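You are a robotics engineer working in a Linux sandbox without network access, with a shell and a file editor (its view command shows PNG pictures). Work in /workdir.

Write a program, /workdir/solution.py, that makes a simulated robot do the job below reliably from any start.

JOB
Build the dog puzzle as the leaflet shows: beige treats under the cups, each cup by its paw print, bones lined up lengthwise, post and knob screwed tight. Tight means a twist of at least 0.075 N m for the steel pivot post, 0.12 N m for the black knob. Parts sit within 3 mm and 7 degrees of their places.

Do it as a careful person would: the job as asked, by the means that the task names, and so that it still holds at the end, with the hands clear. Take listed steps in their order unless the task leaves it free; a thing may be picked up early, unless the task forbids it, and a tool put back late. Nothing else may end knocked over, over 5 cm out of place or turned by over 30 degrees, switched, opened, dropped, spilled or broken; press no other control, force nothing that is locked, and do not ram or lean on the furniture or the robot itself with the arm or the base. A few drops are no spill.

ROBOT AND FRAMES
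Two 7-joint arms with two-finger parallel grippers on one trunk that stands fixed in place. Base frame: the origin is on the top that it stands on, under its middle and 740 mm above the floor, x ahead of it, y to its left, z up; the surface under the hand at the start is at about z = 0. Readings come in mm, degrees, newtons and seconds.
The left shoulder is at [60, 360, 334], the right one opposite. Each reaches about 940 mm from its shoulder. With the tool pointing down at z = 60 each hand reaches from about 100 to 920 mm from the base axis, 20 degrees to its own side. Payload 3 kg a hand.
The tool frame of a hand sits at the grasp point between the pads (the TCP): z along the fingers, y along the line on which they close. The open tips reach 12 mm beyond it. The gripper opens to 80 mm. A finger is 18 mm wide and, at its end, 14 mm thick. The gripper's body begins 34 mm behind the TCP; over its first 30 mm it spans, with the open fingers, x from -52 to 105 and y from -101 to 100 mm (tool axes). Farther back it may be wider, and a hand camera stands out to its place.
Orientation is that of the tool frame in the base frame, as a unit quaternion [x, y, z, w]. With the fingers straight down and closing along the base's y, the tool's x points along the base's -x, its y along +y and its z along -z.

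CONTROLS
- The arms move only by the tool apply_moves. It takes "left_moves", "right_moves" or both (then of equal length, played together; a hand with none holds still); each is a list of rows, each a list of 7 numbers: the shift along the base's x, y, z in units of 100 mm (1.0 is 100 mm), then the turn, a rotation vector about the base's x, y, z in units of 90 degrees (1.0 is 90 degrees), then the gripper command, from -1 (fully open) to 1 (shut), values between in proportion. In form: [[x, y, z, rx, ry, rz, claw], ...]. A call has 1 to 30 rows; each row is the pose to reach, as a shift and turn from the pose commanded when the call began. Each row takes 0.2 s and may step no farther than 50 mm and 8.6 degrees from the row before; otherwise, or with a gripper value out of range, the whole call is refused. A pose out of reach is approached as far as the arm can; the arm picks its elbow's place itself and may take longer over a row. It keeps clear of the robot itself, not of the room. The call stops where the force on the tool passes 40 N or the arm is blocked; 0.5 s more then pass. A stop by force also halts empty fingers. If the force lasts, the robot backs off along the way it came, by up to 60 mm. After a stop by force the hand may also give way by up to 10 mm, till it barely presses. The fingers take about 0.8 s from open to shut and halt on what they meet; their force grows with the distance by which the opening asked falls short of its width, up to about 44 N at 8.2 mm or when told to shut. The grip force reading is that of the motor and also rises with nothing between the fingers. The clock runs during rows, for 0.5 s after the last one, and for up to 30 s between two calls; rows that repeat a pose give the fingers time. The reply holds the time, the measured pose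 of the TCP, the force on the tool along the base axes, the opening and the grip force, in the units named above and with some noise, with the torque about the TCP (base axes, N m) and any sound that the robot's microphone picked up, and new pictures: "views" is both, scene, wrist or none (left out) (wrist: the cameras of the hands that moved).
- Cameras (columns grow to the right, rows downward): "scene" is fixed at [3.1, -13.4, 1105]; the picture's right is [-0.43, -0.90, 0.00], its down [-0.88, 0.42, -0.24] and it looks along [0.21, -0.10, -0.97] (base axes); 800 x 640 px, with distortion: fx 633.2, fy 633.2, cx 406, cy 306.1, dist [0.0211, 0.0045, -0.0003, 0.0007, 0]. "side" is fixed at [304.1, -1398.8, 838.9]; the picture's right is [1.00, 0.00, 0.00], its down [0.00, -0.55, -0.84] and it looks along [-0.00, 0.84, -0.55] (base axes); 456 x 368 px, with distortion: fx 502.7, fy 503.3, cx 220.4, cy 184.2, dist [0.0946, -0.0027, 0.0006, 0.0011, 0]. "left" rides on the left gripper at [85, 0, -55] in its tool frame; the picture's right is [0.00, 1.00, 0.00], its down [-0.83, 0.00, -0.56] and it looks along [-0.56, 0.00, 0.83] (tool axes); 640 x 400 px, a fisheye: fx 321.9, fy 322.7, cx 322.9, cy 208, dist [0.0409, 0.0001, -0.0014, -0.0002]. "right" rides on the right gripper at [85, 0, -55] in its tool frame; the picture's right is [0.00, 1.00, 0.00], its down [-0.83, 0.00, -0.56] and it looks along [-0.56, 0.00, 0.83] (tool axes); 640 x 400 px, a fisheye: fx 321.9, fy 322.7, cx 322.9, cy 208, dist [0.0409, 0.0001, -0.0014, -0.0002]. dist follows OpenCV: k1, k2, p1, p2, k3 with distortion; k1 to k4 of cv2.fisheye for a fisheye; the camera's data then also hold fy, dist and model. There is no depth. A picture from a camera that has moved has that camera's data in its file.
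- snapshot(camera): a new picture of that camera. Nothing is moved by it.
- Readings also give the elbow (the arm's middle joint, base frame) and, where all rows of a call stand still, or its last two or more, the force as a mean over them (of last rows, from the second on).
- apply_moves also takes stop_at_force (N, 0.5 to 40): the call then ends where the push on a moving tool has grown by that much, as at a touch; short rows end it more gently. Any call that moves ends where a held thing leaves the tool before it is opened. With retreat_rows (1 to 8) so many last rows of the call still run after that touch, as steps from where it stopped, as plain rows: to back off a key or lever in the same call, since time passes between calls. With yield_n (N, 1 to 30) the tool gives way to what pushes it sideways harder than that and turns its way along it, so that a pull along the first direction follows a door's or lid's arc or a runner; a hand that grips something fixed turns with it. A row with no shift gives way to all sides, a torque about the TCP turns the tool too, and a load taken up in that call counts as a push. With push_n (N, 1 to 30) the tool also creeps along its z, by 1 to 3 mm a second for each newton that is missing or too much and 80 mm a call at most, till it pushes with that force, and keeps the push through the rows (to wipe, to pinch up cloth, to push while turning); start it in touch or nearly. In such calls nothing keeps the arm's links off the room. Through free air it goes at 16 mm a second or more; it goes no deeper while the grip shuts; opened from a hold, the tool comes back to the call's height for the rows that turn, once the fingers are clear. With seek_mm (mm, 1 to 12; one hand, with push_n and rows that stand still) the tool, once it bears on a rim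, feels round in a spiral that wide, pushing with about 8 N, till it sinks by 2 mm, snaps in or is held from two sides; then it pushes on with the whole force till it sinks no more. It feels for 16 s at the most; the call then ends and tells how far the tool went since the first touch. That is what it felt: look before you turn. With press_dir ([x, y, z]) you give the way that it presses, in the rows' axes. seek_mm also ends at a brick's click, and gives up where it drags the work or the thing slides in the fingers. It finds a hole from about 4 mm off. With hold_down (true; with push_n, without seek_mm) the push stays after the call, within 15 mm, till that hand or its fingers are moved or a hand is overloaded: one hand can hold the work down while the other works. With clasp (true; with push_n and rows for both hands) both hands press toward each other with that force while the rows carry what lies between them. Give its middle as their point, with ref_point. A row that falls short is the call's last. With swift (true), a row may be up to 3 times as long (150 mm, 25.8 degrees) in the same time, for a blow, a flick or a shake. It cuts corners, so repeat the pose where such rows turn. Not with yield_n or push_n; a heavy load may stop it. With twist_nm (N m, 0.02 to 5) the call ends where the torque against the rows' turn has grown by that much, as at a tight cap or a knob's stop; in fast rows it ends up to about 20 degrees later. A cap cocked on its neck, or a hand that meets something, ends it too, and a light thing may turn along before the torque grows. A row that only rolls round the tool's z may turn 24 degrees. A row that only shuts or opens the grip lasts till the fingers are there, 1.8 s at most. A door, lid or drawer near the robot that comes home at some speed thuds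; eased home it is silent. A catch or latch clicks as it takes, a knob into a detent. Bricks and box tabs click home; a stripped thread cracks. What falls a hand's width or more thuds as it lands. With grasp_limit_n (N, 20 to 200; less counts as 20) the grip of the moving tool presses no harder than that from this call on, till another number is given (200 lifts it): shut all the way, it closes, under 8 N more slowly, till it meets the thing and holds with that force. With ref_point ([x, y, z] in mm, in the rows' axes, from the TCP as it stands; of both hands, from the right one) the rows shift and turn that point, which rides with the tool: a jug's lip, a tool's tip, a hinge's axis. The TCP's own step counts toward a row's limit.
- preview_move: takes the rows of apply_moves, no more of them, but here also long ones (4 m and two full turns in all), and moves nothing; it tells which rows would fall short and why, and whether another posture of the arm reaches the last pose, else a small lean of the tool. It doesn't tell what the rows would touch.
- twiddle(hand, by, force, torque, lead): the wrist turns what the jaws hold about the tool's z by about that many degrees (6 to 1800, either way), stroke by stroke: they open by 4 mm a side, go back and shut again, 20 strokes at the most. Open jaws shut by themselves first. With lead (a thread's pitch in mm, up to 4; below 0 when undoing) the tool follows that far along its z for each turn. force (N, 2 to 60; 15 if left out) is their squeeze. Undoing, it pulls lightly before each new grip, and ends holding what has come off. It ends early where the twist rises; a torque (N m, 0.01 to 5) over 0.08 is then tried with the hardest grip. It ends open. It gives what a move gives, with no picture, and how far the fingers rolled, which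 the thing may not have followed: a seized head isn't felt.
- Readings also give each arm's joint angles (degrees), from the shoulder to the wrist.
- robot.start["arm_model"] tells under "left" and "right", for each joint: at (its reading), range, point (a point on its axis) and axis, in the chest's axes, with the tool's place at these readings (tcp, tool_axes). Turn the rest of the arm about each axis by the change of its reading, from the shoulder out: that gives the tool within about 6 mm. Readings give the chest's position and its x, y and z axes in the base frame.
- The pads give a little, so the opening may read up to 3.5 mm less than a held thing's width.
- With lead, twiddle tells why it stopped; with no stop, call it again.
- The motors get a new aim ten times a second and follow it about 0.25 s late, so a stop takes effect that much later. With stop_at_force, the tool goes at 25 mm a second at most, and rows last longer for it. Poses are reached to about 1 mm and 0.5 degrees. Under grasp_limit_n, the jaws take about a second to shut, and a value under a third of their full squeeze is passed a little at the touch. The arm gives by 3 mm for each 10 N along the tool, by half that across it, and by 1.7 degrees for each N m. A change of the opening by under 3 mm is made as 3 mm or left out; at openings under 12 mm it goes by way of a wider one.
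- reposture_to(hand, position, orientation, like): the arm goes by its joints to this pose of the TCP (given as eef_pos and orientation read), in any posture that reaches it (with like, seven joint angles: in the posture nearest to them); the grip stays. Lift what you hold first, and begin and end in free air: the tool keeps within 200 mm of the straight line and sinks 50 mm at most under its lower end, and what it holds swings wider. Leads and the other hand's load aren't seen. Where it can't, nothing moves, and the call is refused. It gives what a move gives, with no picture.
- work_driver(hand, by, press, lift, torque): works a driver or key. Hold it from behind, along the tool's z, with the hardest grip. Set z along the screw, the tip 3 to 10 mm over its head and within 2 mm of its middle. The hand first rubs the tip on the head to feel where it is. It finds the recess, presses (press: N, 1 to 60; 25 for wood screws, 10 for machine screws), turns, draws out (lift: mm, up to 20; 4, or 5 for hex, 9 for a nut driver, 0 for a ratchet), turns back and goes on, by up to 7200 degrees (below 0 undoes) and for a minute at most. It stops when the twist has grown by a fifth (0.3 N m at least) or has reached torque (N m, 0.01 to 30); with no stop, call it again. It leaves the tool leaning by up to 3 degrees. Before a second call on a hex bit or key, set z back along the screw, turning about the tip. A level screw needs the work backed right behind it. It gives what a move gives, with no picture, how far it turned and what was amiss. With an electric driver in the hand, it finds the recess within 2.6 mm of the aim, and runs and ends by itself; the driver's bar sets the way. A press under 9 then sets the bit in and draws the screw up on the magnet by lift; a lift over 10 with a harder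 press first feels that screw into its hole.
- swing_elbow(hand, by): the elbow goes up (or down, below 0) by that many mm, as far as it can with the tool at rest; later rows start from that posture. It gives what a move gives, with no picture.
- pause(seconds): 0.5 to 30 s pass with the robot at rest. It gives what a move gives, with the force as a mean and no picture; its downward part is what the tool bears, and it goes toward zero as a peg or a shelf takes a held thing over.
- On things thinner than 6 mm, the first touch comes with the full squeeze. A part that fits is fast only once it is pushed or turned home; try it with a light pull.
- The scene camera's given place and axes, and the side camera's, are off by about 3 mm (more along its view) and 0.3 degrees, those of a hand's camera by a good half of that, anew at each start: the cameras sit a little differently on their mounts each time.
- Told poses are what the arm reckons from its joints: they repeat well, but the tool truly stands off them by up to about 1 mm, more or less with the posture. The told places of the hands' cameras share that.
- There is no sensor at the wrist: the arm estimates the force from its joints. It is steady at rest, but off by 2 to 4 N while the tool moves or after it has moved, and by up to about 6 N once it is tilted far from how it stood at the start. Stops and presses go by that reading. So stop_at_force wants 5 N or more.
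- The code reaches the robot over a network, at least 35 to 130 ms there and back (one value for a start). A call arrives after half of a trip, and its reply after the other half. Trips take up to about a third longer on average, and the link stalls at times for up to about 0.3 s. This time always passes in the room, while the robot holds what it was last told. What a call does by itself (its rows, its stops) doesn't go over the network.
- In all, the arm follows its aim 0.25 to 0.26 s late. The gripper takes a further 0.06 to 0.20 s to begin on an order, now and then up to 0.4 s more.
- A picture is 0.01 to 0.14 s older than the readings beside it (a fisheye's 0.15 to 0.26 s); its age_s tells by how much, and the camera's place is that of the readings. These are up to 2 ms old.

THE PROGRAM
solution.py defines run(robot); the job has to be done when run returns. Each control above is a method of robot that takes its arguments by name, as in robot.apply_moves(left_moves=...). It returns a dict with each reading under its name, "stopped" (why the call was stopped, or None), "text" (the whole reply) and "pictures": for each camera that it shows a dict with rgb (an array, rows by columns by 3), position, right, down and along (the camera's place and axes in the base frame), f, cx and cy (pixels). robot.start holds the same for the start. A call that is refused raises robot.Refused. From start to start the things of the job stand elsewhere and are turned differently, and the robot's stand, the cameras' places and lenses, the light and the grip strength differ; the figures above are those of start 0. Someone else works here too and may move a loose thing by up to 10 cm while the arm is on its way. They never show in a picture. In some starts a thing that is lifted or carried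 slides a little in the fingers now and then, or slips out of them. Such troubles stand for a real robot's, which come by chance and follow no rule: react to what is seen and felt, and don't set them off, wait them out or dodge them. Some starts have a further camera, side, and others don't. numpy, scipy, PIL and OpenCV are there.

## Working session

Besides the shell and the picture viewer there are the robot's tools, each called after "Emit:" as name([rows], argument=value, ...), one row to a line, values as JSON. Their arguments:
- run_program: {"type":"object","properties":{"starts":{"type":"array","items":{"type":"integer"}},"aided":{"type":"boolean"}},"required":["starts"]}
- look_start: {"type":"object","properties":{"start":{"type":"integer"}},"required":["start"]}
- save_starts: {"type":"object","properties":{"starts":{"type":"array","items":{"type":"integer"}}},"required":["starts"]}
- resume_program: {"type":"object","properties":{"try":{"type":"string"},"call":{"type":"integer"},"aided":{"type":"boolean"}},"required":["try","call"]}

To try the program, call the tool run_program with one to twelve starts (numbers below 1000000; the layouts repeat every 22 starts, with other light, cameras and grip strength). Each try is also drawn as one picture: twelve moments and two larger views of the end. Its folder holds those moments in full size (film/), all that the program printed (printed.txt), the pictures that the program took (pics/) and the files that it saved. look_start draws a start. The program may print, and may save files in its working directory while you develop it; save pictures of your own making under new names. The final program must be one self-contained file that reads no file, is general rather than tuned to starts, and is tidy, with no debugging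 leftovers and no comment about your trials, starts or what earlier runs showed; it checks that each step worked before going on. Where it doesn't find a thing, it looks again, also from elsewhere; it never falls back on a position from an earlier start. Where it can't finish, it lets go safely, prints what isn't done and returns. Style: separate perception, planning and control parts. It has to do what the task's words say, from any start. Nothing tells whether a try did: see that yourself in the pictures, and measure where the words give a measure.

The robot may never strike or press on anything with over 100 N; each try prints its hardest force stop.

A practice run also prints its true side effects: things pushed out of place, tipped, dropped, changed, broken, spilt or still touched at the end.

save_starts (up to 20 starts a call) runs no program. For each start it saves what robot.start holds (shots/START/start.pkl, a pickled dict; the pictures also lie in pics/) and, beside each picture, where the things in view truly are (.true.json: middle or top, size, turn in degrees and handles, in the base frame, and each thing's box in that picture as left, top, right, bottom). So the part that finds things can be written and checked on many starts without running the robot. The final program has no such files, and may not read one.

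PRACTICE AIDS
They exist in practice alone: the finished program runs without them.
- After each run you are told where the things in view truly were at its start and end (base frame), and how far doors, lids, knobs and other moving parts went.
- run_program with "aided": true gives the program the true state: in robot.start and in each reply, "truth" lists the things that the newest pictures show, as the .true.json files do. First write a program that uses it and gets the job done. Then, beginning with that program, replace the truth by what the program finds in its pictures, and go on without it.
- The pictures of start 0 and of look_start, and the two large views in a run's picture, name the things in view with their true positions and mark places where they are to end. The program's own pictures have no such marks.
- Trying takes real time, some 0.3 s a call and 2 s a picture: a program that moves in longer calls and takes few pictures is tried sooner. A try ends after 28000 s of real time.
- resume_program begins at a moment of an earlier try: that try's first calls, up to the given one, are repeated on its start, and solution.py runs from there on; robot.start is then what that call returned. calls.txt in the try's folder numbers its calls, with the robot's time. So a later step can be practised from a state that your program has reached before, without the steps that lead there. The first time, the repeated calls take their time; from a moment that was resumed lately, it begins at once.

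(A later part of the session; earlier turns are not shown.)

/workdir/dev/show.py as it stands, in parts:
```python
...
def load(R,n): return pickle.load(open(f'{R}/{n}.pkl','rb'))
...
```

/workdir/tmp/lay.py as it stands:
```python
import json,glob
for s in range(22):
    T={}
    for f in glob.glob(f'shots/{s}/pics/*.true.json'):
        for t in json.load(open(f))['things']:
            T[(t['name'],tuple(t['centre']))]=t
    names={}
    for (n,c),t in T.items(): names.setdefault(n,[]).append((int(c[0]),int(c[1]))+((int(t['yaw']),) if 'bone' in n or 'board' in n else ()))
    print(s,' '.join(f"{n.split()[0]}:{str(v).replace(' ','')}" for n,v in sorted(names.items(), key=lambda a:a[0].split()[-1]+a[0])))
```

View /workdir/tmp/a.jpg

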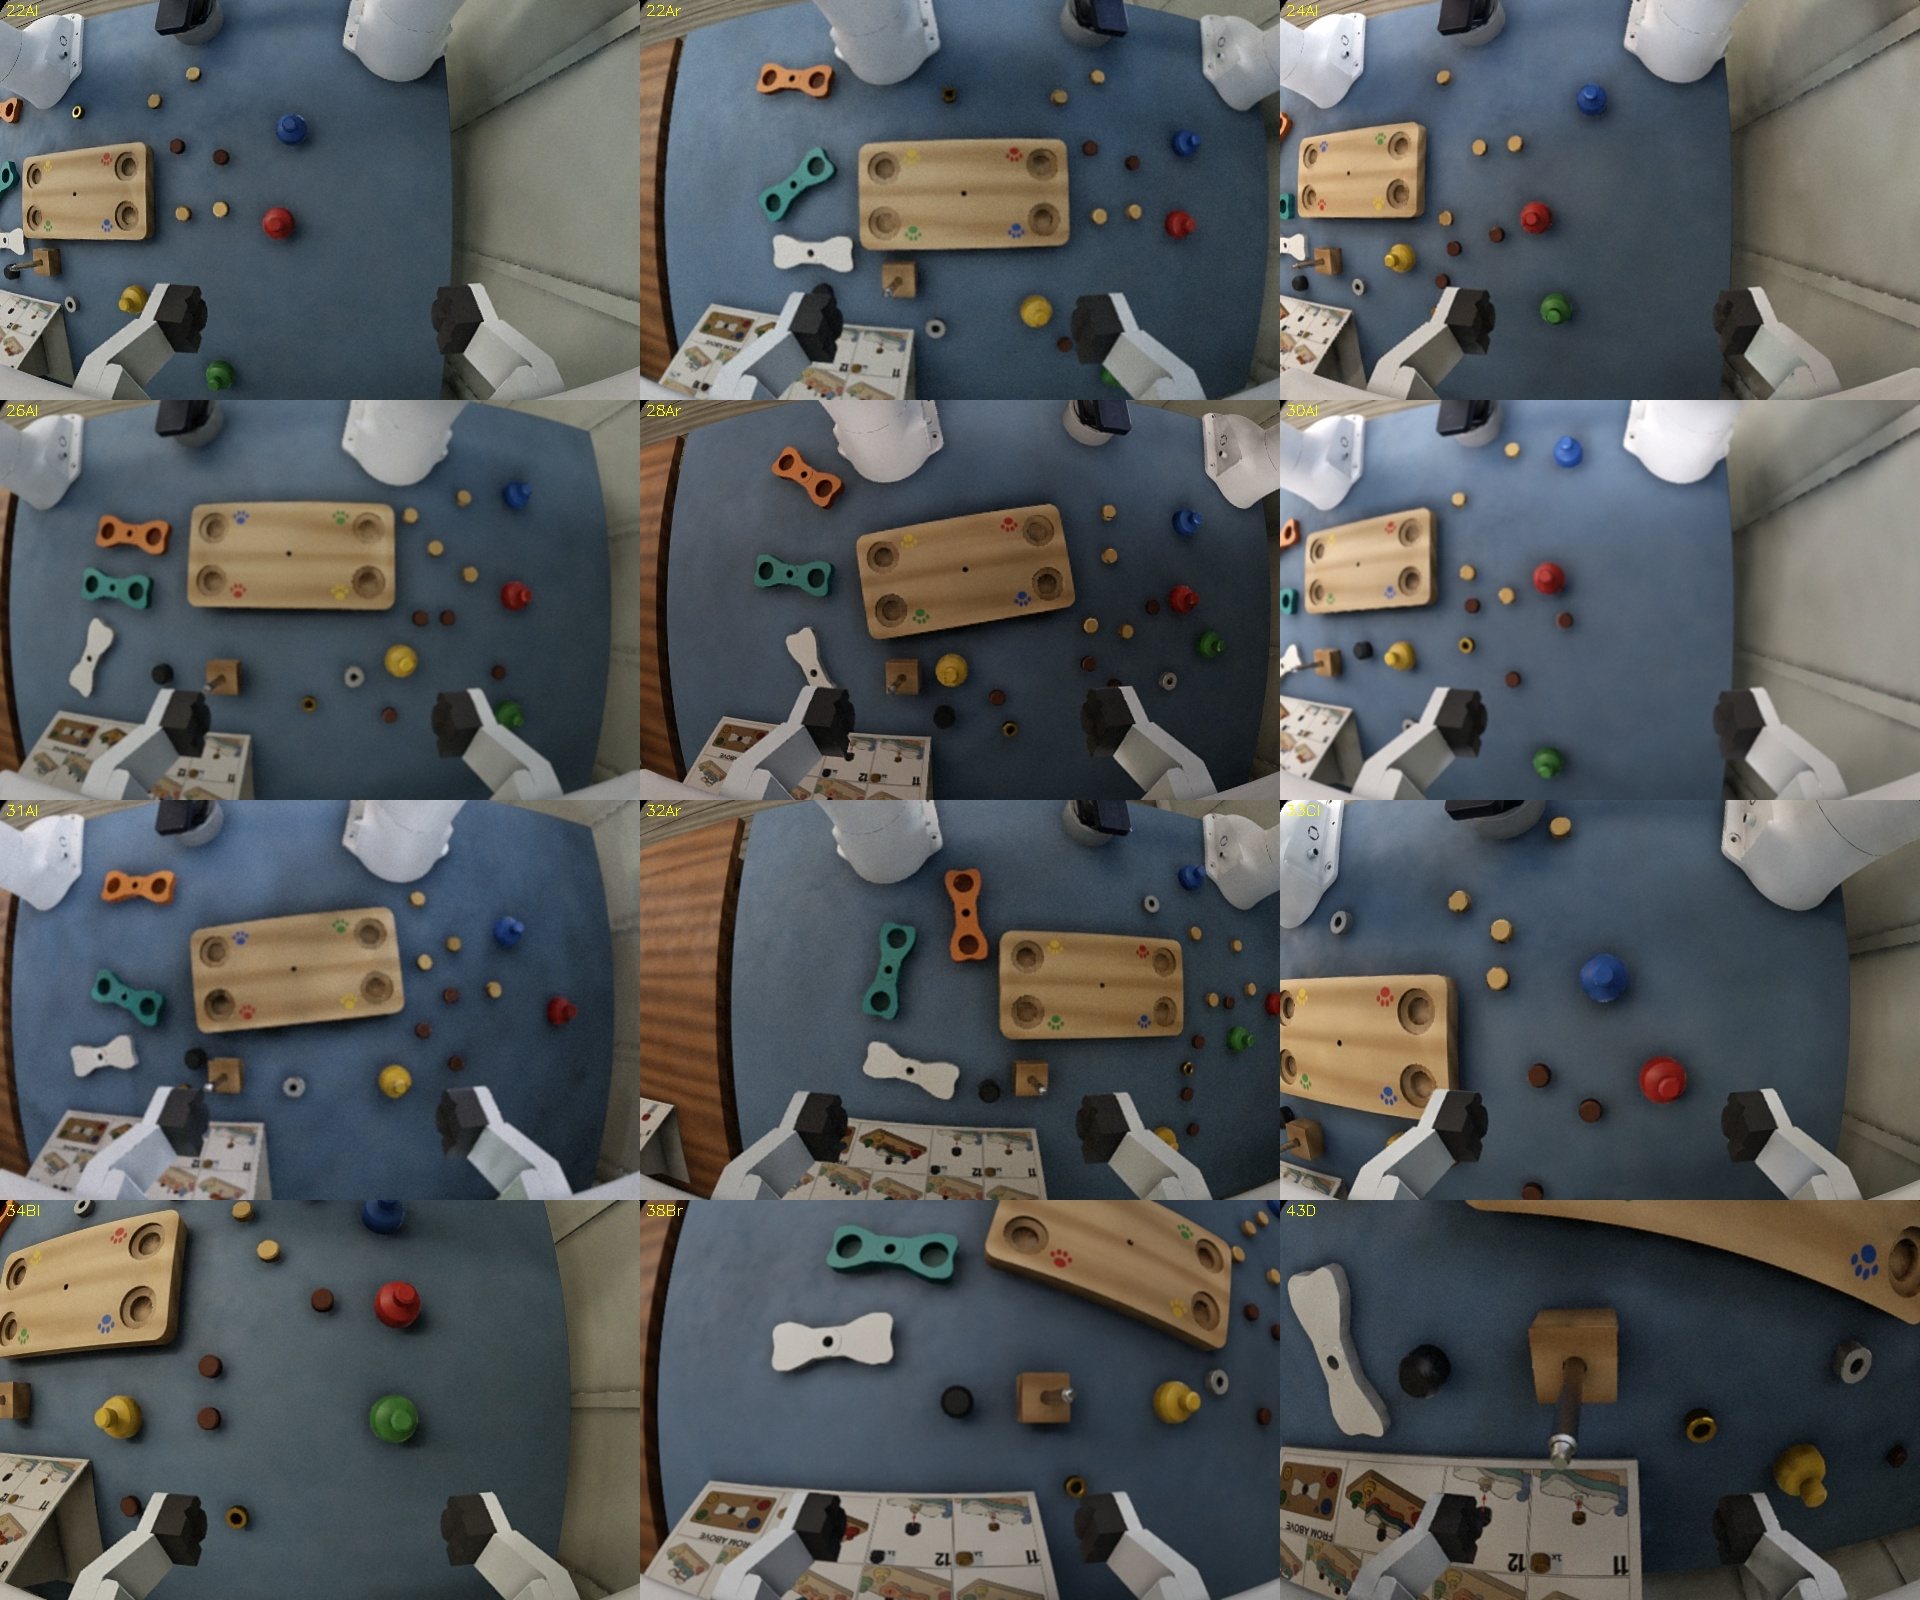

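```bash
cd /workdir && ls && ls dev tmp runs && cat dev/base.py dev/cam.py
```

```text
dev
pics
runs
shots
solution.py
start0
tmp
dev:
base.py
cam.py
e1.py
e2.py
e3.py
e4.py
e5.py
e6.py
e7.py
meas.py
show.py

runs:
003_start0
004_start0
005_start0
006_start0
007_start0
008_start1
008_start10
008_start11
008_start2
008_start3
008_start5
008_start7
008_start8
009_start22
009_start24
009_start26
009_start28
009_start30
009_start31
009_start32
009_start33
009_start34
009_start38
009_start40
009_start43

tmp:
a.jpg
a.png
b.png
b1.py
b2.py
b3.py
b4.py
fix0.npy
lay.py
m0.jpg
m1.jpg
m2.jpg
m3.jpg
mont.py
r1.py
x.png
y.png
import numpy as np, cv2, pickle
from scipy.spatial.transform import Rotation as Rot

def down(yaw=0.0, pitch=0.0):
    return Rot.from_euler('z', yaw, degrees=True) * Rot.from_euler('y', -pitch, degrees=True) * Rot.from_quat([0, 1, 0, 0])

class Dev:
    def __init__(s, robot):
        s.r = robot; s.last = robot.start; s.n = 0
        s.claw = {h: 1 - 2*robot.start[h+'_gripper_width']/80 for h in ('left','right')}
        for h in s.claw: s.claw[h] = float(np.clip(s.claw[h], -1, 1))
    def pos(s, h): return np.array(s.last[h+'_eef_pos'], float)
    def rot(s, h): return Rot.from_quat(s.last[h+'_orientation'])
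    def rows(s, h, p=None, R=None, claw=None, step=40, astep=8, hold=0):
        dp = np.zeros(3) if p is None else np.array(p, float) - s.pos(h)
        rv = np.zeros(3) if R is None else (R * s.rot(h).inv()).as_rotvec(degrees=True)
        if claw is not None: s.claw[h] = claw
        n = int(max(1, np.ceil(np.linalg.norm(dp)/step), np.ceil(np.linalg.norm(rv)/astep)))
        rows = [list(dp*k/n/100) + list(rv*k/n/90) + [s.claw[h]] for k in range(1, n+1)]
        return [[float(v) for v in r] for r in rows + [rows[-1]]*hold]
    def go(s, h, p=None, R=None, claw=None, step=40, astep=8, hold=0, **kw):
        rows = s.rows(h, p, R, claw, step, astep, hold)
        while len(rows) > 30:
            s.last = s.r.apply_moves(**{h+'_moves': rows[:30]}, **{k:v for k,v in kw.items() if k!='views'})
            if s.last['stopped']: return s.last
            rows = s.rows(h, p, R, claw, step, astep, hold)
        s.last = s.r.apply_moves(**{h+'_moves': rows}, **kw)
        return s.last
    def snap(s, cam, name=None):
        r = s.r.snapshot(camera=cam)
        pic = r['pictures'][cam]
        if name:
            pickle.dump(dict(pic=pic, truth=r.get('truth'), last={k:v for k,v in s.last.items() if k not in('pictures',)}), open(name+'.pkl','wb'))
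        return pic
    def say(s, h, tag=''):
        l = s.last
        print(tag, 't', l['time_s'], 'pos', l[h+'_eef_pos'], 'q', l[h+'_orientation'], 'F', l[h+'_wrist_force'], 'T', l[h+'_torque'], 'w', l[h+'_gripper_width'], 'gf', l[h+'_finger_force'], 'stop', l['stopped'], {k:v for k,v in l.items() if not k.startswith(('left','right','chest','text','time_s','stopped','pictures','truth'))})
    def fine(s,h,p,R,**kw):
        s.go(h,p,R,**kw); s.go(h,p,R,hold=1)
import numpy as np, cv2, pickle
from scipy.spatial.transform import Rotation as Rot
class Cam:
    def __init__(s,pic,fix=None):
        s.rgb=pic['rgb']; s.p=np.array(pic['position'],float)
        s.R=Rot.from_matrix(np.array([pic['right'],pic['down'],pic['along']]).T).as_matrix()
        if fix is not None:
            s.p=s.p+s.R@fix[:3]; s.R=s.R@Rot.from_rotvec(fix[3:6],degrees=True).as_matrix()
        s.f=np.array([pic['f'],pic.get('fy',pic['f'])]); s.c=np.array([pic['cx'],pic['cy']]); s.k=np.array(pic.get('dist',[0]*5),float); s.fish=pic.get('model')=='fisheye'
    def project(s,P):
        q=(np.asarray(P,float)-s.p)@s.R
        if s.fish:
            r=np.hypot(q[...,0],q[...,1])+1e-12; t=np.arctan2(r,q[...,2]); t2=t*t
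            td=t*(1+t2*(s.k[0]+t2*(s.k[1]+t2*(s.k[2]+t2*s.k[3]))))
            return q[...,:2]*(td/r)[...,None]*s.f+s.c
        x=q[...,0]/q[...,2]; y=q[...,1]/q[...,2]; r2=x*x+y*y; k1,k2,p1,p2,k3=s.k
        g=1+r2*(k1+r2*(k2+r2*k3))
        return np.stack([x*g+2*p1*x*y+p2*(r2+2*x*x),y*g+p1*(r2+2*y*y)+2*p2*x*y],-1)*s.f+s.c
    def ray(s,uv):
        m=(np.asarray(uv,float)-s.c)/s.f
        if s.fish:
            td=np.hypot(m[...,0],m[...,1])+1e-12; t=td.copy()
            for _ in range(8):
                t2=t*t; t=td/(1+t2*(s.k[0]+t2*(s.k[1]+t2*(s.k[2]+t2*s.k[3]))))
            d=np.concatenate([m*(np.sin(t)/td)[...,None],np.cos(t)[...,None]],-1)
        else:
            u=m.copy()
            for _ in range(8):
                r2=(u*u).sum(-1,keepdims=True); u=m/(1+r2*(s.k[0]+r2*s.k[1]))
            d=np.concatenate([u,np.ones(u.shape[:-1]+(1,))],-1); d/=np.linalg.norm(d,axis=-1,keepdims=True)
        return d@s.R.T
    def hit(s,uv,z):
        d=s.ray(uv); return s.p+d*((z-s.p[2])/d[...,2])[...,None]
    def rect(s,o,ex,ey,w,h,res):
        u=(np.arange(int(w/res))+.5)*res-w/2; v=(np.arange(int(h/res))+.5)*res-h/2
        P=np.array(o,float)+u[None,:,None]*np.array(ex,float)+v[:,None,None]*np.array(ey,float)
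        uv=s.project(P).astype(np.float32)
        return cv2.remap(s.rgb,uv[...,0],uv[...,1],cv2.INTER_CUBIC)
```

```bash
cd /workdir && cat dev/meas.py dev/show.py tmp/b2.py && cat dev/e7.py && python3 tmp/lay.py | head -80
```

```text
import sys; sys.path.insert(0,'dev')
from cam import *; from show import *
from scipy.optimize import least_squares
OPP=np.array([[.33,.33,.33],[1,-1,0],[.5,.5,-1]]).T
def edges(img,uv,nrm,reach):
    st=np.arange(-reach-1,reach+1.01,.5)
    pts=(uv[:,None,:]+st[None,:,None]*nrm[:,None,:]).astype(np.float32)
    pr=cv2.remap(img,pts[...,0],pts[...,1],cv2.INTER_LINEAR)
    g=np.linalg.norm((pr[:,2:]-pr[:,:-2])@OPP,axis=-1)/(pr.mean((1,2))[:,None]+20)
    st=st[1:-1]
    pk=(g[:,1:-1]>=g[:,:-2])&(g[:,1:-1]>=g[:,2:])
    sc=g[:,1:-1]*pk*np.exp(-.5*(st[1:-1]/reach)**2)
    i=sc.argmax(1)+1; r=np.arange(len(uv))
    a,b,c=g[r,i-1],g[r,i],g[r,i+1]
    off=st[i]+.25*(a-c)/np.minimum(a-2*b+c,-1e-9)
    return off,sc.max(1)
def fingermask(c,uv):
    u,v=uv[:,0],uv[:,1]
    return (u>4)&(u<635)&(v>4)&(v<378)&~((v>280)&(((u>60)&(u<216))|((u>428)&(u<585))))
def ellipse(c,a,b,n,z):
    t=np.linspace(0,2*np.pi,n,endpoint=False)
    return np.stack([c[0]+a*np.cos(t),c[1]+b*np.sin(t),np.full(n,z)],1),np.stack([-a*np.sin(t),b*np.cos(t),0*t],1)/max(a,b)
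def fit(pics,model,x0,reaches=(6,4,3,2,2),prior=None,draw=None):
    """model(x,k)->(cam,P,T,vis)"""
    imgs=[cv2.GaussianBlur(p['rgb'].astype(np.float32),(0,0),.7) for p in pics]
    x=np.array(x0,float)
    for reach in reaches:
        data=[]
        for k in range(len(pics)):
            c,P,T,vis=model(x,k,True); uv=c.project(P); t=c.project(P+.1*T)-uv; n=np.stack([t[:,1],-t[:,0]],1); n/=np.linalg.norm(n,axis=1)[:,None]+1e-12
            ok=vis&fingermask(c,uv)
            off,s=edges(imgs[k],uv,n,reach); ok&=s>.03
            data.append((ok,(uv+off[:,None]*n)[ok],n[ok],np.sqrt(np.minimum(s[ok]/.15,1))))
        def res(x):
            o=[]
            for k,(ok,q,n,w) in enumerate(data):
                c,P,T,_=model(x,k,False); o.append(((c.project(P[ok])-q)*n).sum(1)*w)
            if prior is not None: o.append((x-x0)*prior)
            return np.concatenate(o)
        r=least_squares(res,x,loss='cauchy',f_scale=.5,max_nfev=12); x=r.x
    ims=[]
    for k,(ok,q,n,w) in enumerate(data):
        c,P,T,vis=model(x,k,True); uv=c.project(P)[vis]
        ims.append((pics[k]['rgb'],uv))
    return x,np.median(abs(r.fun)),ims
def crop(rgb,uv,S=5,m=15,size=None):
    uv=uv[(uv[:,0]>0)&(uv[:,0]<640)&(uv[:,1]>0)&(uv[:,1]<400)]
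    lo=np.maximum(uv.min(0).astype(int)-m,0); hi=uv.max(0).astype(int)+m
    if size: S=size/max(hi-lo)
    im=cv2.resize(rgb[lo[1]:hi[1],lo[0]:hi[0],::-1],None,fx=S,fy=S,interpolation=cv2.INTER_CUBIC)
    im=np.clip(im.astype(np.float32)*min(2.5,230/np.percentile(im,99.5)),0,255).astype(np.uint8)
    for p in (uv-lo+.5)*S-.5: cv2.circle(im,(int(round(p[0])),int(round(p[1]))),1,(255,0,255),-1)
    return im
def lathe(c,o,prof,hole=None,n=40,axis=None):
    """prof: [(r,z)] bottom to top"""
    prof=np.array(prof,float); o=np.array(o,float)
    M=np.eye(3) if axis is None else Rot.from_rotvec(axis,degrees=True).as_matrix()
    eye=(c.p-o)@M
    P=[];T=[]
    for r,z in prof:
        p,t=ellipse((0,0),r,r,n,z); P.append(p);T.append(t)
    az=np.arctan2(eye[1],eye[0]); D=np.hypot(*eye[:2])
    for (r0,z0),(r1,z1) in zip(prof[:-1],prof[1:]):
        k=(r1-r0)/(z1-z0+1e-6); cs=np.clip((r0+k*(eye[2]-z0))/D,-1,1)
        for s in(-1,1):
            a=az+s*np.arccos(cs); f=np.linspace(.15,.85,4)
            A=np.array([r0*np.cos(a),r0*np.sin(a),z0]);B=np.array([r1*np.cos(a),r1*np.sin(a),z1])
            P.append(A+f[:,None]*(B-A)); T.append(np.tile((B-A)/(np.linalg.norm(B-A)+1e-9),(4,1)))
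    if hole:
        p,t=ellipse((0,0),hole,hole,24,prof[-1,1]); P.append(p);T.append(t)
    P=np.vstack(P);T=np.vstack(T)
    d=eye-P; d/=np.linalg.norm(d,axis=1)[:,None]
    q=P[:,None]+d[:,None]*np.arange(.5,60,.7)[None,:,None]
    vis=~(np.hypot(q[...,0],q[...,1])<np.interp(q[...,2],prof[:,1],prof[:,0],left=0,right=0)-.15).any(1)
    return P@M.T+o,T@M.T,vis
import cv2,numpy as np,pickle,sys
def load(R,n): return pickle.load(open(f'{R}/{n}.pkl','rb'))
def grid(ims,cols,path,scale=1.0):
    h=max(i.shape[0] for i in ims); w=max(i.shape[1] for i in ims)
    ims=[cv2.copyMakeBorder(i,0,h-i.shape[0],0,w-i.shape[1],0) for i in ims]
    while len(ims)%cols: ims.append(np.zeros_like(ims[0]))
    m=np.vstack([np.hstack(ims[i:i+cols]) for i in range(0,len(ims),cols)])
    if scale!=1: m=cv2.resize(m,None,fx=scale,fy=scale,interpolation=cv2.INTER_CUBIC if scale>1 else cv2.INTER_AREA)
    cv2.imwrite(path,m)
if __name__=='__main__':
    R=sys.argv[1]; cols=int(sys.argv[2]); sc=float(sys.argv[3])
    ims=[]
    for n in sys.argv[4:]:
        im=load(R,n)['pic']['rgb'][:,:,::-1].copy()
        cv2.putText(im,n,(5,15),0,0.5,(0,255,255),1); ims.append(im)
    grid(ims,cols,'tmp/a.jpg',sc)
import sys; sys.path.insert(0,'dev')
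from meas import *
np.set_printoptions(precision=2,suppress=True,linewidth=150)
R='runs/005_start0'
pics=[load(R,f'brd{k}')['pic'] for k in range(10)]
names='bx by bz yaw tx ty  fx fy fz rx ry rz  pawx pawy  pady pada padb t1x t1y t2x t2y toea toeb wx wy wr hr L W'.split()
x0=[318,-225,30,-89,0,0, 0,0,0,0,0,0, 78,58, -6.5,7,5.8, 3.8,6.2,10.3,.8,2.6,3.8, 122,41,25.5,4,162,82]
def model(x,k,v):
    p=dict(zip(names,x)); c=Cam(pics[k],x[6:12])
    E=[]
    for sx in(-1,1):
        for sy in(-1,1):
            o=np.array([sx*p['pawx'],sy*p['pawy']])
            E.append(ellipse(o+(0,p['pady']),p['pada'],p['padb'],16,0))
            for s in(-1,1):
                E.append(ellipse(o+(s*p['t1x'],p['t1y']),p['toea'],p['toeb'],8,0))
                E.append(ellipse(o+(s*p['t2x'],p['t2y']),p['toea'],p['toeb']*.93,8,0))
            E.append(ellipse((sx*p['wx'],sy*p['wy']),p['wr'],p['wr'],32,0))
    E.append(ellipse((0,0),p['hr'],p['hr'],16,0))
    for s in(-1,1):
        t=np.linspace(-1,1,30); E.append((np.stack([t*145,0*t+s*p['W'],0*t],1),np.tile([1.,0,0],(30,1))))
        t=np.linspace(-1,1,15); E.append((np.stack([0*t+s*p['L'],t*65,0*t],1),np.tile([0,1.,0],(15,1))))
    P=np.vstack([e[0] for e in E]); T=np.vstack([e[1] for e in E])
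    M=Rot.from_euler('zxy',[p['yaw'],p['tx'],p['ty']],degrees=True).as_matrix()
    return c,P@M.T+x[:3],T@M.T,np.ones(len(P),bool)
pr=np.zeros(len(x0)); pr[names.index('pawy')]=0
x,m,ims=fit(pics,model,x0,reaches=(4,3,2,2),prior=pr+.01)
print({n:round(float(v),2) for n,v in zip(names,x)},m)
np.save('tmp/fix0.npy',x[6:12])
# per-view residual pose
for k in range(10):
    def mk(y,_,v):
        z=x.copy(); z[:6]+=y; return model(z,k,v)
    y,m,_=fit([pics[k]],mk,np.zeros(6),reaches=(2,2)); print(k,y,round(m,3))
grid([crop(*ims[8],S=2)],1,'tmp/a.jpg')
def run(robot):
    d = Dev(robot)
    by=[t for t in robot.start['truth'] if 'board' in t['name']][0]['centre'][1]
    def both(tl,tr,name,pitch=-34):
        a=d.rows('left',tl,down(0,pitch)); b=d.rows('right',tr,down(0,pitch))
        n=max(len(a),len(b))+2
        a+=[a[-1]]*(n-len(a)); b+=[b[-1]]*(n-len(b))
        d.last=robot.apply_moves(left_moves=a,right_moves=b,**({'views':'wrist'} if name else {}))
        if d.last['stopped']: print(name,d.last['stopped'])
        if name:
            for h in('left','right'): pickle.dump(dict(pic=d.last['pictures'][h],truth=d.last['truth']),open(f'{name}{h[0]}.pkl','wb'))
    both(d.pos('left')*[.9,1,0]+[0,0,400],d.pos('right')*[.9,1,0]+[0,0,400],None,0)
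    both((380,230,420),(380,-230,420),'A')
    both((500,by+330,260),(500,by-200,260),'B')
    both((290,by+330,260),(290,min(by-200,-120),260),'C')
    d.go('left',(330,330,480),down(0,-20))
    d.go('right',(450,by-100,150),down(0,0),hold=2); d.snap('right','D')
    d.go('right',(380,by+250,120),down(30,0),hold=2); d.snap('right','E')
0 puzzle:[(318,-225,-89)] orange:[(112,-528,80)] teal:[(301,-509,-54)] white:[(414,-480,-90)] blue:[(220,182)] green:[(637,49)] red:[(368,162)] yellow:[(507,-106)] beige:[(156,-66),(112,7),(353,-1),(346,66)] brown:[(240,-15),(261,65),(522,-11),(572,-52)]
1 puzzle:[(279,-220,-95)] orange:[(150,-521,31)] teal:[(338,-493,-98)] white:[(448,-507,-68)] blue:[(125,117)] green:[(626,59)] red:[(317,238)] yellow:[(479,-77)] beige:[(160,55),(166,4),(264,-12),(255,98)] brown:[(358,42),(377,143),(470,5),(500,74)]
2 puzzle:[(279,-247,91)] orange:[(193,-550,144)] teal:[(341,-534,91)] white:[(429,-485,-91)] blue:[(168,211)] green:[(510,154)] red:[(360,124)] yellow:[(435,-133)] beige:[(111,-55),(244,24),(362,-37),(240,87)] brown:[(472,-49),(389,56),(414,-24),(563,-15)]
3 puzzle:[(300,-184,-86)] orange:[(217,-517,116)] teal:[(337,-463,-100)] white:[(432,-505,-87)] blue:[(152,61)] green:[(374,283)] red:[(340,177)] yellow:[(497,-91)] beige:[(152,-88),(244,110),(247,17),(402,62)] brown:[(426,18),(454,92),(594,-65),(554,4)]
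4 puzzle:[(257,181,89)] orange:[(210,-105,80)] teal:[(304,-137,-98)] white:[(434,-200,-31)] blue:[(132,587)] green:[(532,568)] red:[(318,570)] yellow:[(425,359)] beige:[(188,377),(149,477),(241,419),(283,480)] brown:[(357,391),(356,439),(516,343),(452,542)]
5 puzzle:[(260,-185,-84)] orange:[(207,-457,-39)] teal:[(334,-447,-95)] white:[(405,-633,-33)] blue:[(124,177)] green:[(478,161)] red:[(320,203)] yellow:[(436,-138)] beige:[(117,-33),(256,107),(247,36),(320,67)] brown:[(355,15),(310,122),(527,-35),(481,68)]
6 puzzle:[(285,-228,-80)] orange:[(111,-509,-126)] teal:[(286,-523,-99)] white:[(452,-482,24)] blue:[(184,182)] green:[(413,233)] red:[(328,164)] yellow:[(442,-249)] beige:[(180,18),(372,-23),(383,45),(256,15)] brown:[(436,-24),(342,100),(487,-176),(477,27)]
7 puzzle:[(286,-121,-83)] orange:[(181,-475,162)] teal:[(340,-443,-100)] white:[(435,-436,85)] blue:[(147,216)] green:[(528,231)] red:[(319,327)] yellow:[(440,-26)] beige:[(206,158),(250,236),(291,84),(431,74)] brown:[(241,111),(344,96),(496,132),(300,205)]
8 puzzle:[(261,-222,-87)] orange:[(191,-523,-68)] teal:[(315,-519,-101)] white:[(473,-504,-67)] blue:[(81,172)] green:[(603,137)] red:[(296,145)] yellow:[(427,-130)] beige:[(155,-20),(69,73),(283,5),(322,75)] brown:[(338,13),(361,169),(584,-35),(458,82)]
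9 puzzle:[(284,186,96)] orange:[(122,-106,-98)] teal:[(322,-114,-111)] white:[(431,-178,-79)] blue:[(211,555)] green:[(595,529)] red:[(351,670)] yellow:[(463,346)] beige:[(165,387),(314,522),(272,395),(239,448)] brown:[(381,392),(438,451),(501,463),(324,441)]
10 puzzle:[(305,-10,-90)] orange:[(192,-226,-175)] teal:[(281,-347,166)] white:[(440,-314,-106)] blue:[(88,210)] green:[(402,318)] red:[(332,444)] yellow:[(588,141)] beige:[(201,206),(215,321),(325,244),(302,360)] brown:[(403,208),(330,292),(501,189),(576,216)]
11 puzzle:[(298,-208,-91)] orange:[(189,-471,33)] teal:[(314,-533,-95)] white:[(441,-531,-77)] blue:[(222,123)] green:[(519,124)] red:[(331,187)] yellow:[(438,-132)] beige:[(131,-45),(43,71),(169,9),(222,7)] brown:[(432,-61),(475,38),(327,52),(366,108)]
12 puzzle:[(305,190,-90)] orange:[(157,-70,-21)] teal:[(288,-92,-90)] white:[(455,-164,81)] blue:[(231,593)] green:[(473,597)] red:[(348,604)] yellow:[(472,282)] beige:[(177,327),(195,508),(282,460),(224,425)] brown:[(416,398),(344,521),(581,287),(473,397)]
13 puzzle:[(322,-186,-93)] orange:[(199,-496,-44)] teal:[(326,-488,-96)] white:[(428,-506,101)] blue:[(166,183)] green:[(444,173)] red:[(286,228)] yellow:[(566,-92)] beige:[(141,-50),(135,15),(299,31),(228,27)] brown:[(402,43),(356,117),(564,12),(469,86)]
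14 puzzle:[(321,-222,-87)] orange:[(151,-487,130)] teal:[(298,-499,-118)] white:[(463,-462,-5)] blue:[(163,113)] green:[(504,37)] red:[(386,220)] yellow:[(498,-168)] beige:[(128,-30),(201,8),(169,-85),(260,4)] brown:[(471,-101),(398,12),(570,-153),(492,144)]
15 puzzle:[(324,-133,-88)] orange:[(207,-499,-97)] teal:[(311,-410,-100)] white:[(433,-399,-80)] blue:[(99,170)] green:[(392,311)] red:[(287,329)] yellow:[(516,22)] beige:[(215,103),(141,82),(283,93),(201,185)] brown:[(458,43),(253,213),(435,119),(437,166)]
16 puzzle:[(264,-210,73)] orange:[(122,-500,-118)] teal:[(281,-491,-100)] white:[(386,-560,-88)] blue:[(87,175)] green:[(416,285)] red:[(294,252)] yellow:[(454,-152)] beige:[(173,53),(140,101),(231,4),(250,94)] brown:[(321,15),(344,81),(473,30),(462,110)]
17 puzzle:[(294,-219,-96)] orange:[(196,-493,-68)] teal:[(324,-584,114)] white:[(430,-511,-95)] blue:[(239,144)] green:[(564,130)] red:[(337,265)] yellow:[(506,-229)] beige:[(135,-3),(124,43),(401,17),(349,-16)] brown:[(228,2),(479,45),(632,-23),(543,47)]
18 puzzle:[(277,81,-78)] orange:[(178,-170,-25)] teal:[(344,-198,-87)] white:[(424,-190,-94)] blue:[(252,493)] green:[(547,462)] red:[(379,490)] yellow:[(513,251)] beige:[(121,184),(200,409),(290,333),(352,302)] brown:[(401,290),(242,362),(406,420),(312,385)]
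19 puzzle:[(286,-190,-95)] orange:[(200,-478,-129)] teal:[(309,-499,-91)] white:[(444,-571,59)] blue:[(167,206)] green:[(555,184)] red:[(330,240)] yellow:[(490,-173)] beige:[(125,-104),(198,89),(266,26),(249,141)] brown:[(408,37),(395,103),(600,-122),(490,18)]
20 puzzle:[(323,-21,-92)] orange:[(179,-256,164)] teal:[(310,-305,-83)] white:[(412,-300,-110)] blue:[(348,353)] green:[(566,267)] red:[(460,469)] yellow:[(458,149)] beige:[(202,205),(114,224),(282,220),(178,298)] brown:[(385,174),(340,255),(572,195),(435,290)]
21 puzzle:[(303,-211,-100)] orange:[(132,-530,5)] teal:[(276,-510,-108)] white:[(447,-526,-1)] blue:[(278,200)] green:[(554,146)] red:[(362,225)] yellow:[(568,-120)] beige:[(121,-50),(243,52),(370,-6),(222,98)] brown:[(439,15),(315,121),(567,30),(424,104)]
```

View /workdir/start0/pics/000_scene.png

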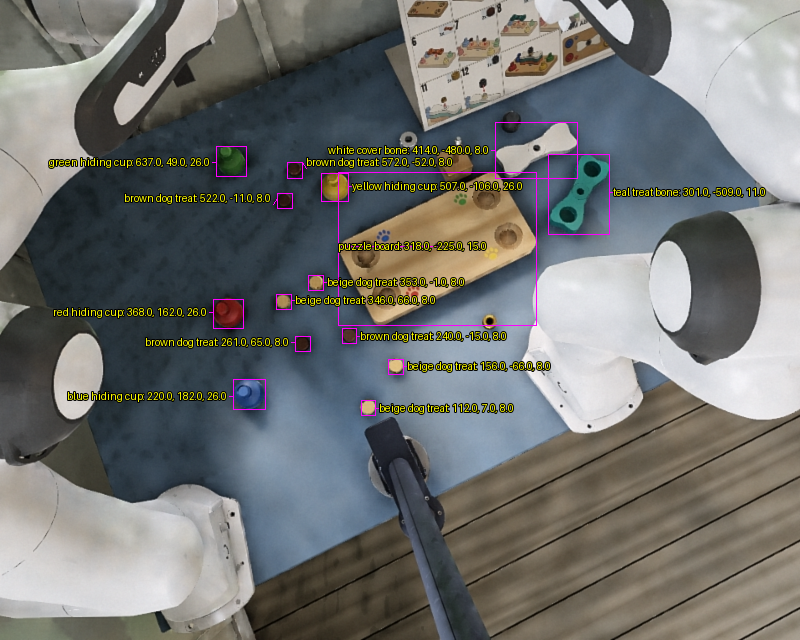

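```bash
cd /workdir && python3 dev/show.py runs/009_start22 2 1.25 Al Ar Bl Br Cl Cr && cp tmp/a.jpg tmp/m0.jpg && python3 - <<'E'
import pickle
d=pickle.load(open('runs/009_start22/Al.pkl','rb'))
print({k:(v if k!='rgb' else v.shape) for k,v in d['pic'].items()})
for t in d['truth']: print(t)
s=pickle.load(open('shots/0/start.pkl','rb'))
print(s.keys()); print(s['arm_model'])
E
```

```text
{'position': array([339.8, 230.7, 513.3]), 'right': array([4.3e-03, 1.0e+00, 4.0e-04]), 'down': array([ 1.    , -0.0043,  0.004 ]), 'along': array([ 4.e-03,  4.e-04, -1.e+00]), 'f': 321.9, 'cx': 322.9, 'cy': 208.0, 'fy': 322.7, 'dist': array([ 0.0409,  0.0001, -0.0014, -0.0002]), 'model': 'fisheye', 'age_s': 0.232, 'rgb': (400, 640, 3)}
{'name': 'puzzle board', 'centre': [318.0, -225.0, 15.0], 'size': [324.0, 164.0, 30.0], 'yaw': -89.0, 'tilt': 0, 'foot_top_z': [0.0, 30.0]}
{'name': 'beige dog treat', 'centre': [156.0, -66.0, 8.0], 'size': [25.0, 25.0, 15.0], 'yaw': 114.0, 'tilt': 0, 'foot_top_z': [0.0, 15.0]}
{'name': 'red hiding cup', 'centre': [368.0, 162.0, 26.0], 'size': [50.0, 50.0, 51.0], 'yaw': 21.0, 'tilt': 0, 'foot_top_z': [0.0, 51.0]}
{'name': 'beige dog treat', 'centre': [112.0, 7.0, 8.0], 'size': [25.0, 25.0, 15.0], 'yaw': -60.0, 'tilt': 0, 'foot_top_z': [0.0, 15.0]}
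{'name': 'blue hiding cup', 'centre': [220.0, 182.0, 26.0], 'size': [50.0, 50.0, 51.0], 'yaw': -44.0, 'tilt': 0, 'foot_top_z': [0.0, 51.0]}
{'name': 'beige dog treat', 'centre': [353.0, -1.0, 8.0], 'size': [25.0, 25.0, 15.0], 'yaw': -104.0, 'tilt': 0, 'foot_top_z': [0.0, 15.0]}
{'name': 'yellow hiding cup', 'centre': [507.0, -106.0, 26.0], 'size': [50.0, 50.0, 51.0], 'yaw': 54.0, 'tilt': 0, 'foot_top_z': [0.0, 51.0]}
{'name': 'beige dog treat', 'centre': [346.0, 66.0, 8.0], 'size': [25.0, 25.0, 15.0], 'yaw': -170.0, 'tilt': 0, 'foot_top_z': [0.0, 15.0]}
{'name': 'green hiding cup', 'centre': [637.0, 49.0, 26.0], 'size': [50.0, 50.0, 51.0], 'yaw': -67.0, 'tilt': 0, 'foot_top_z': [0.0, 51.0]}
{'name': 'orange treat bone', 'centre': [112.0, -528.0, 11.0], 'size': [148.0, 52.0, 21.0], 'yaw': 80.0, 'tilt': 0, 'foot_top_z': [0.0, 21.0]}
{'name': 'brown dog treat', 'centre': [240.0, -15.0, 8.0], 'size': [25.0, 25.0, 15.0], 'yaw': 23.0, 'tilt': 0, 'foot_top_z': [0.0, 15.0]}
{'name': 'brown dog treat', 'centre': [261.0, 65.0, 8.0], 'size': [25.0, 25.0, 15.0], 'yaw': -113.0, 'tilt': 0, 'foot_top_z': [0.0, 15.0]}
{'name': 'teal treat bone', 'centre': [301.0, -509.0, 11.0], 'size': [148.0, 52.0, 21.0], 'yaw': -54.0, 'tilt': 0, 'foot_top_z': [0.0, 21.0]}
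{'name': 'brown dog treat', 'centre': [522.0, -11.0, 8.0], 'size': [25.0, 25.0, 15.0], 'yaw': -147.0, 'tilt': 0, 'foot_top_z': [0.0, 15.0]}
{'name': 'brown dog treat', 'centre': [572.0, -52.0, 8.0], 'size': [25.0, 25.0, 15.0], 'yaw': -173.0, 'tilt': 0, 'foot_top_z': [0.0, 15.0]}
{'name': 'white cover bone', 'centre': [414.0, -480.0, 8.0], 'size': [148.0, 52.0, 15.0], 'yaw': -90.0, 'tilt': 0, 'foot_top_z': [0.0, 15.0]}
dict_keys(['stopped', 'text', 'time_s', 'left_eef_pos', 'left_orientation', 'left_wrist_force', 'left_torque', 'left_gripper_width', 'left_finger_force', 'left_joint angles', 'left_elbow', 'right_eef_pos', 'right_orientation', 'right_wrist_force', 'right_torque', 'right_gripper_width', 'right_finger_force', 'right_joint angles', 'right_elbow', 'chest position', 'chest axes', 'pictures', 'arm_model'])
{'left': {'at': [24.95, 19.63, 5.08, 90.93, -1.8, 69.52, 30.39], 'range': [[-164.0, 164.0], [-99.0, 99.0], [-164.0, 164.0], [6.0, 174.0], [-164.0, 164.0], [-33.0, 179.0], [-209.0, 119.0]], 'point': [[60.0, 360.0, 0.0], [60.0, 360.0, 0.0], [156.3, 315.2, 297.7], [223.4, 275.9, 270.1], [559.9, 81.7, 212.9], [559.9, 81.7, 212.9], [635.8, 37.2, 105.9]], 'axis': [[0.0, 0.0, -1.0], [0.4218, 0.9067, 0.0], [-0.3046, 0.1417, -0.9419], [0.4958, 0.8679, -0.0298], [-0.8082, 0.4737, 0.35], [0.5056, 0.8628, -0.0003], [0.0003, 0.0002, 1.0]], 'slides': [False, False, False, False, False, False, False], 'tcp': [635.8, 37.2, 5.9], 'tool_axes': [[-1.0, -0.0004, 0.0003], [-0.0004, 1.0, -0.0002], [-0.0003, -0.0002, -1.0]]}, 'right': {'at': [-21.4, -26.31, -0.05, 141.89, -0.02, 64.44, -21.46], 'range': [[-164.0, 164.0], [-99.0, 99.0], [-164.0, 164.0], [6.0, 174.0], [-164.0, 164.0], [-33.0, 179.0], [-209.0, 119.0]], 'point': [[60.0, -360.0, 0.0], [60.0, -360.0, 0.0], [-70.4, -308.9,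 283.3], [-1.6, -336.0, 319.9], [354.0, -475.6, 228.5], [354.0, -475.6, 228.5], [435.9, -507.7, 121.5]], 'axis': [[0.0, 0.0, 1.0], [0.3648, 0.9311, 0.0], [-0.4127, 0.1617, 0.8964], [0.3656, 0.9308, 0.0004], [0.8396, -0.3296, -0.4318], [0.3654, 0.9309, 0.0], [-0.0002, 0.0001, -1.0]], 'slides': [False, False, False, False, False, False, False], 'tcp': [435.9, -507.7, 21.5], 'tool_axes': [[-1.0, -0.0005, 0.0002], [-0.0005, 1.0, 0.0001], [-0.0002, 0.0001, -1.0]]}}
```

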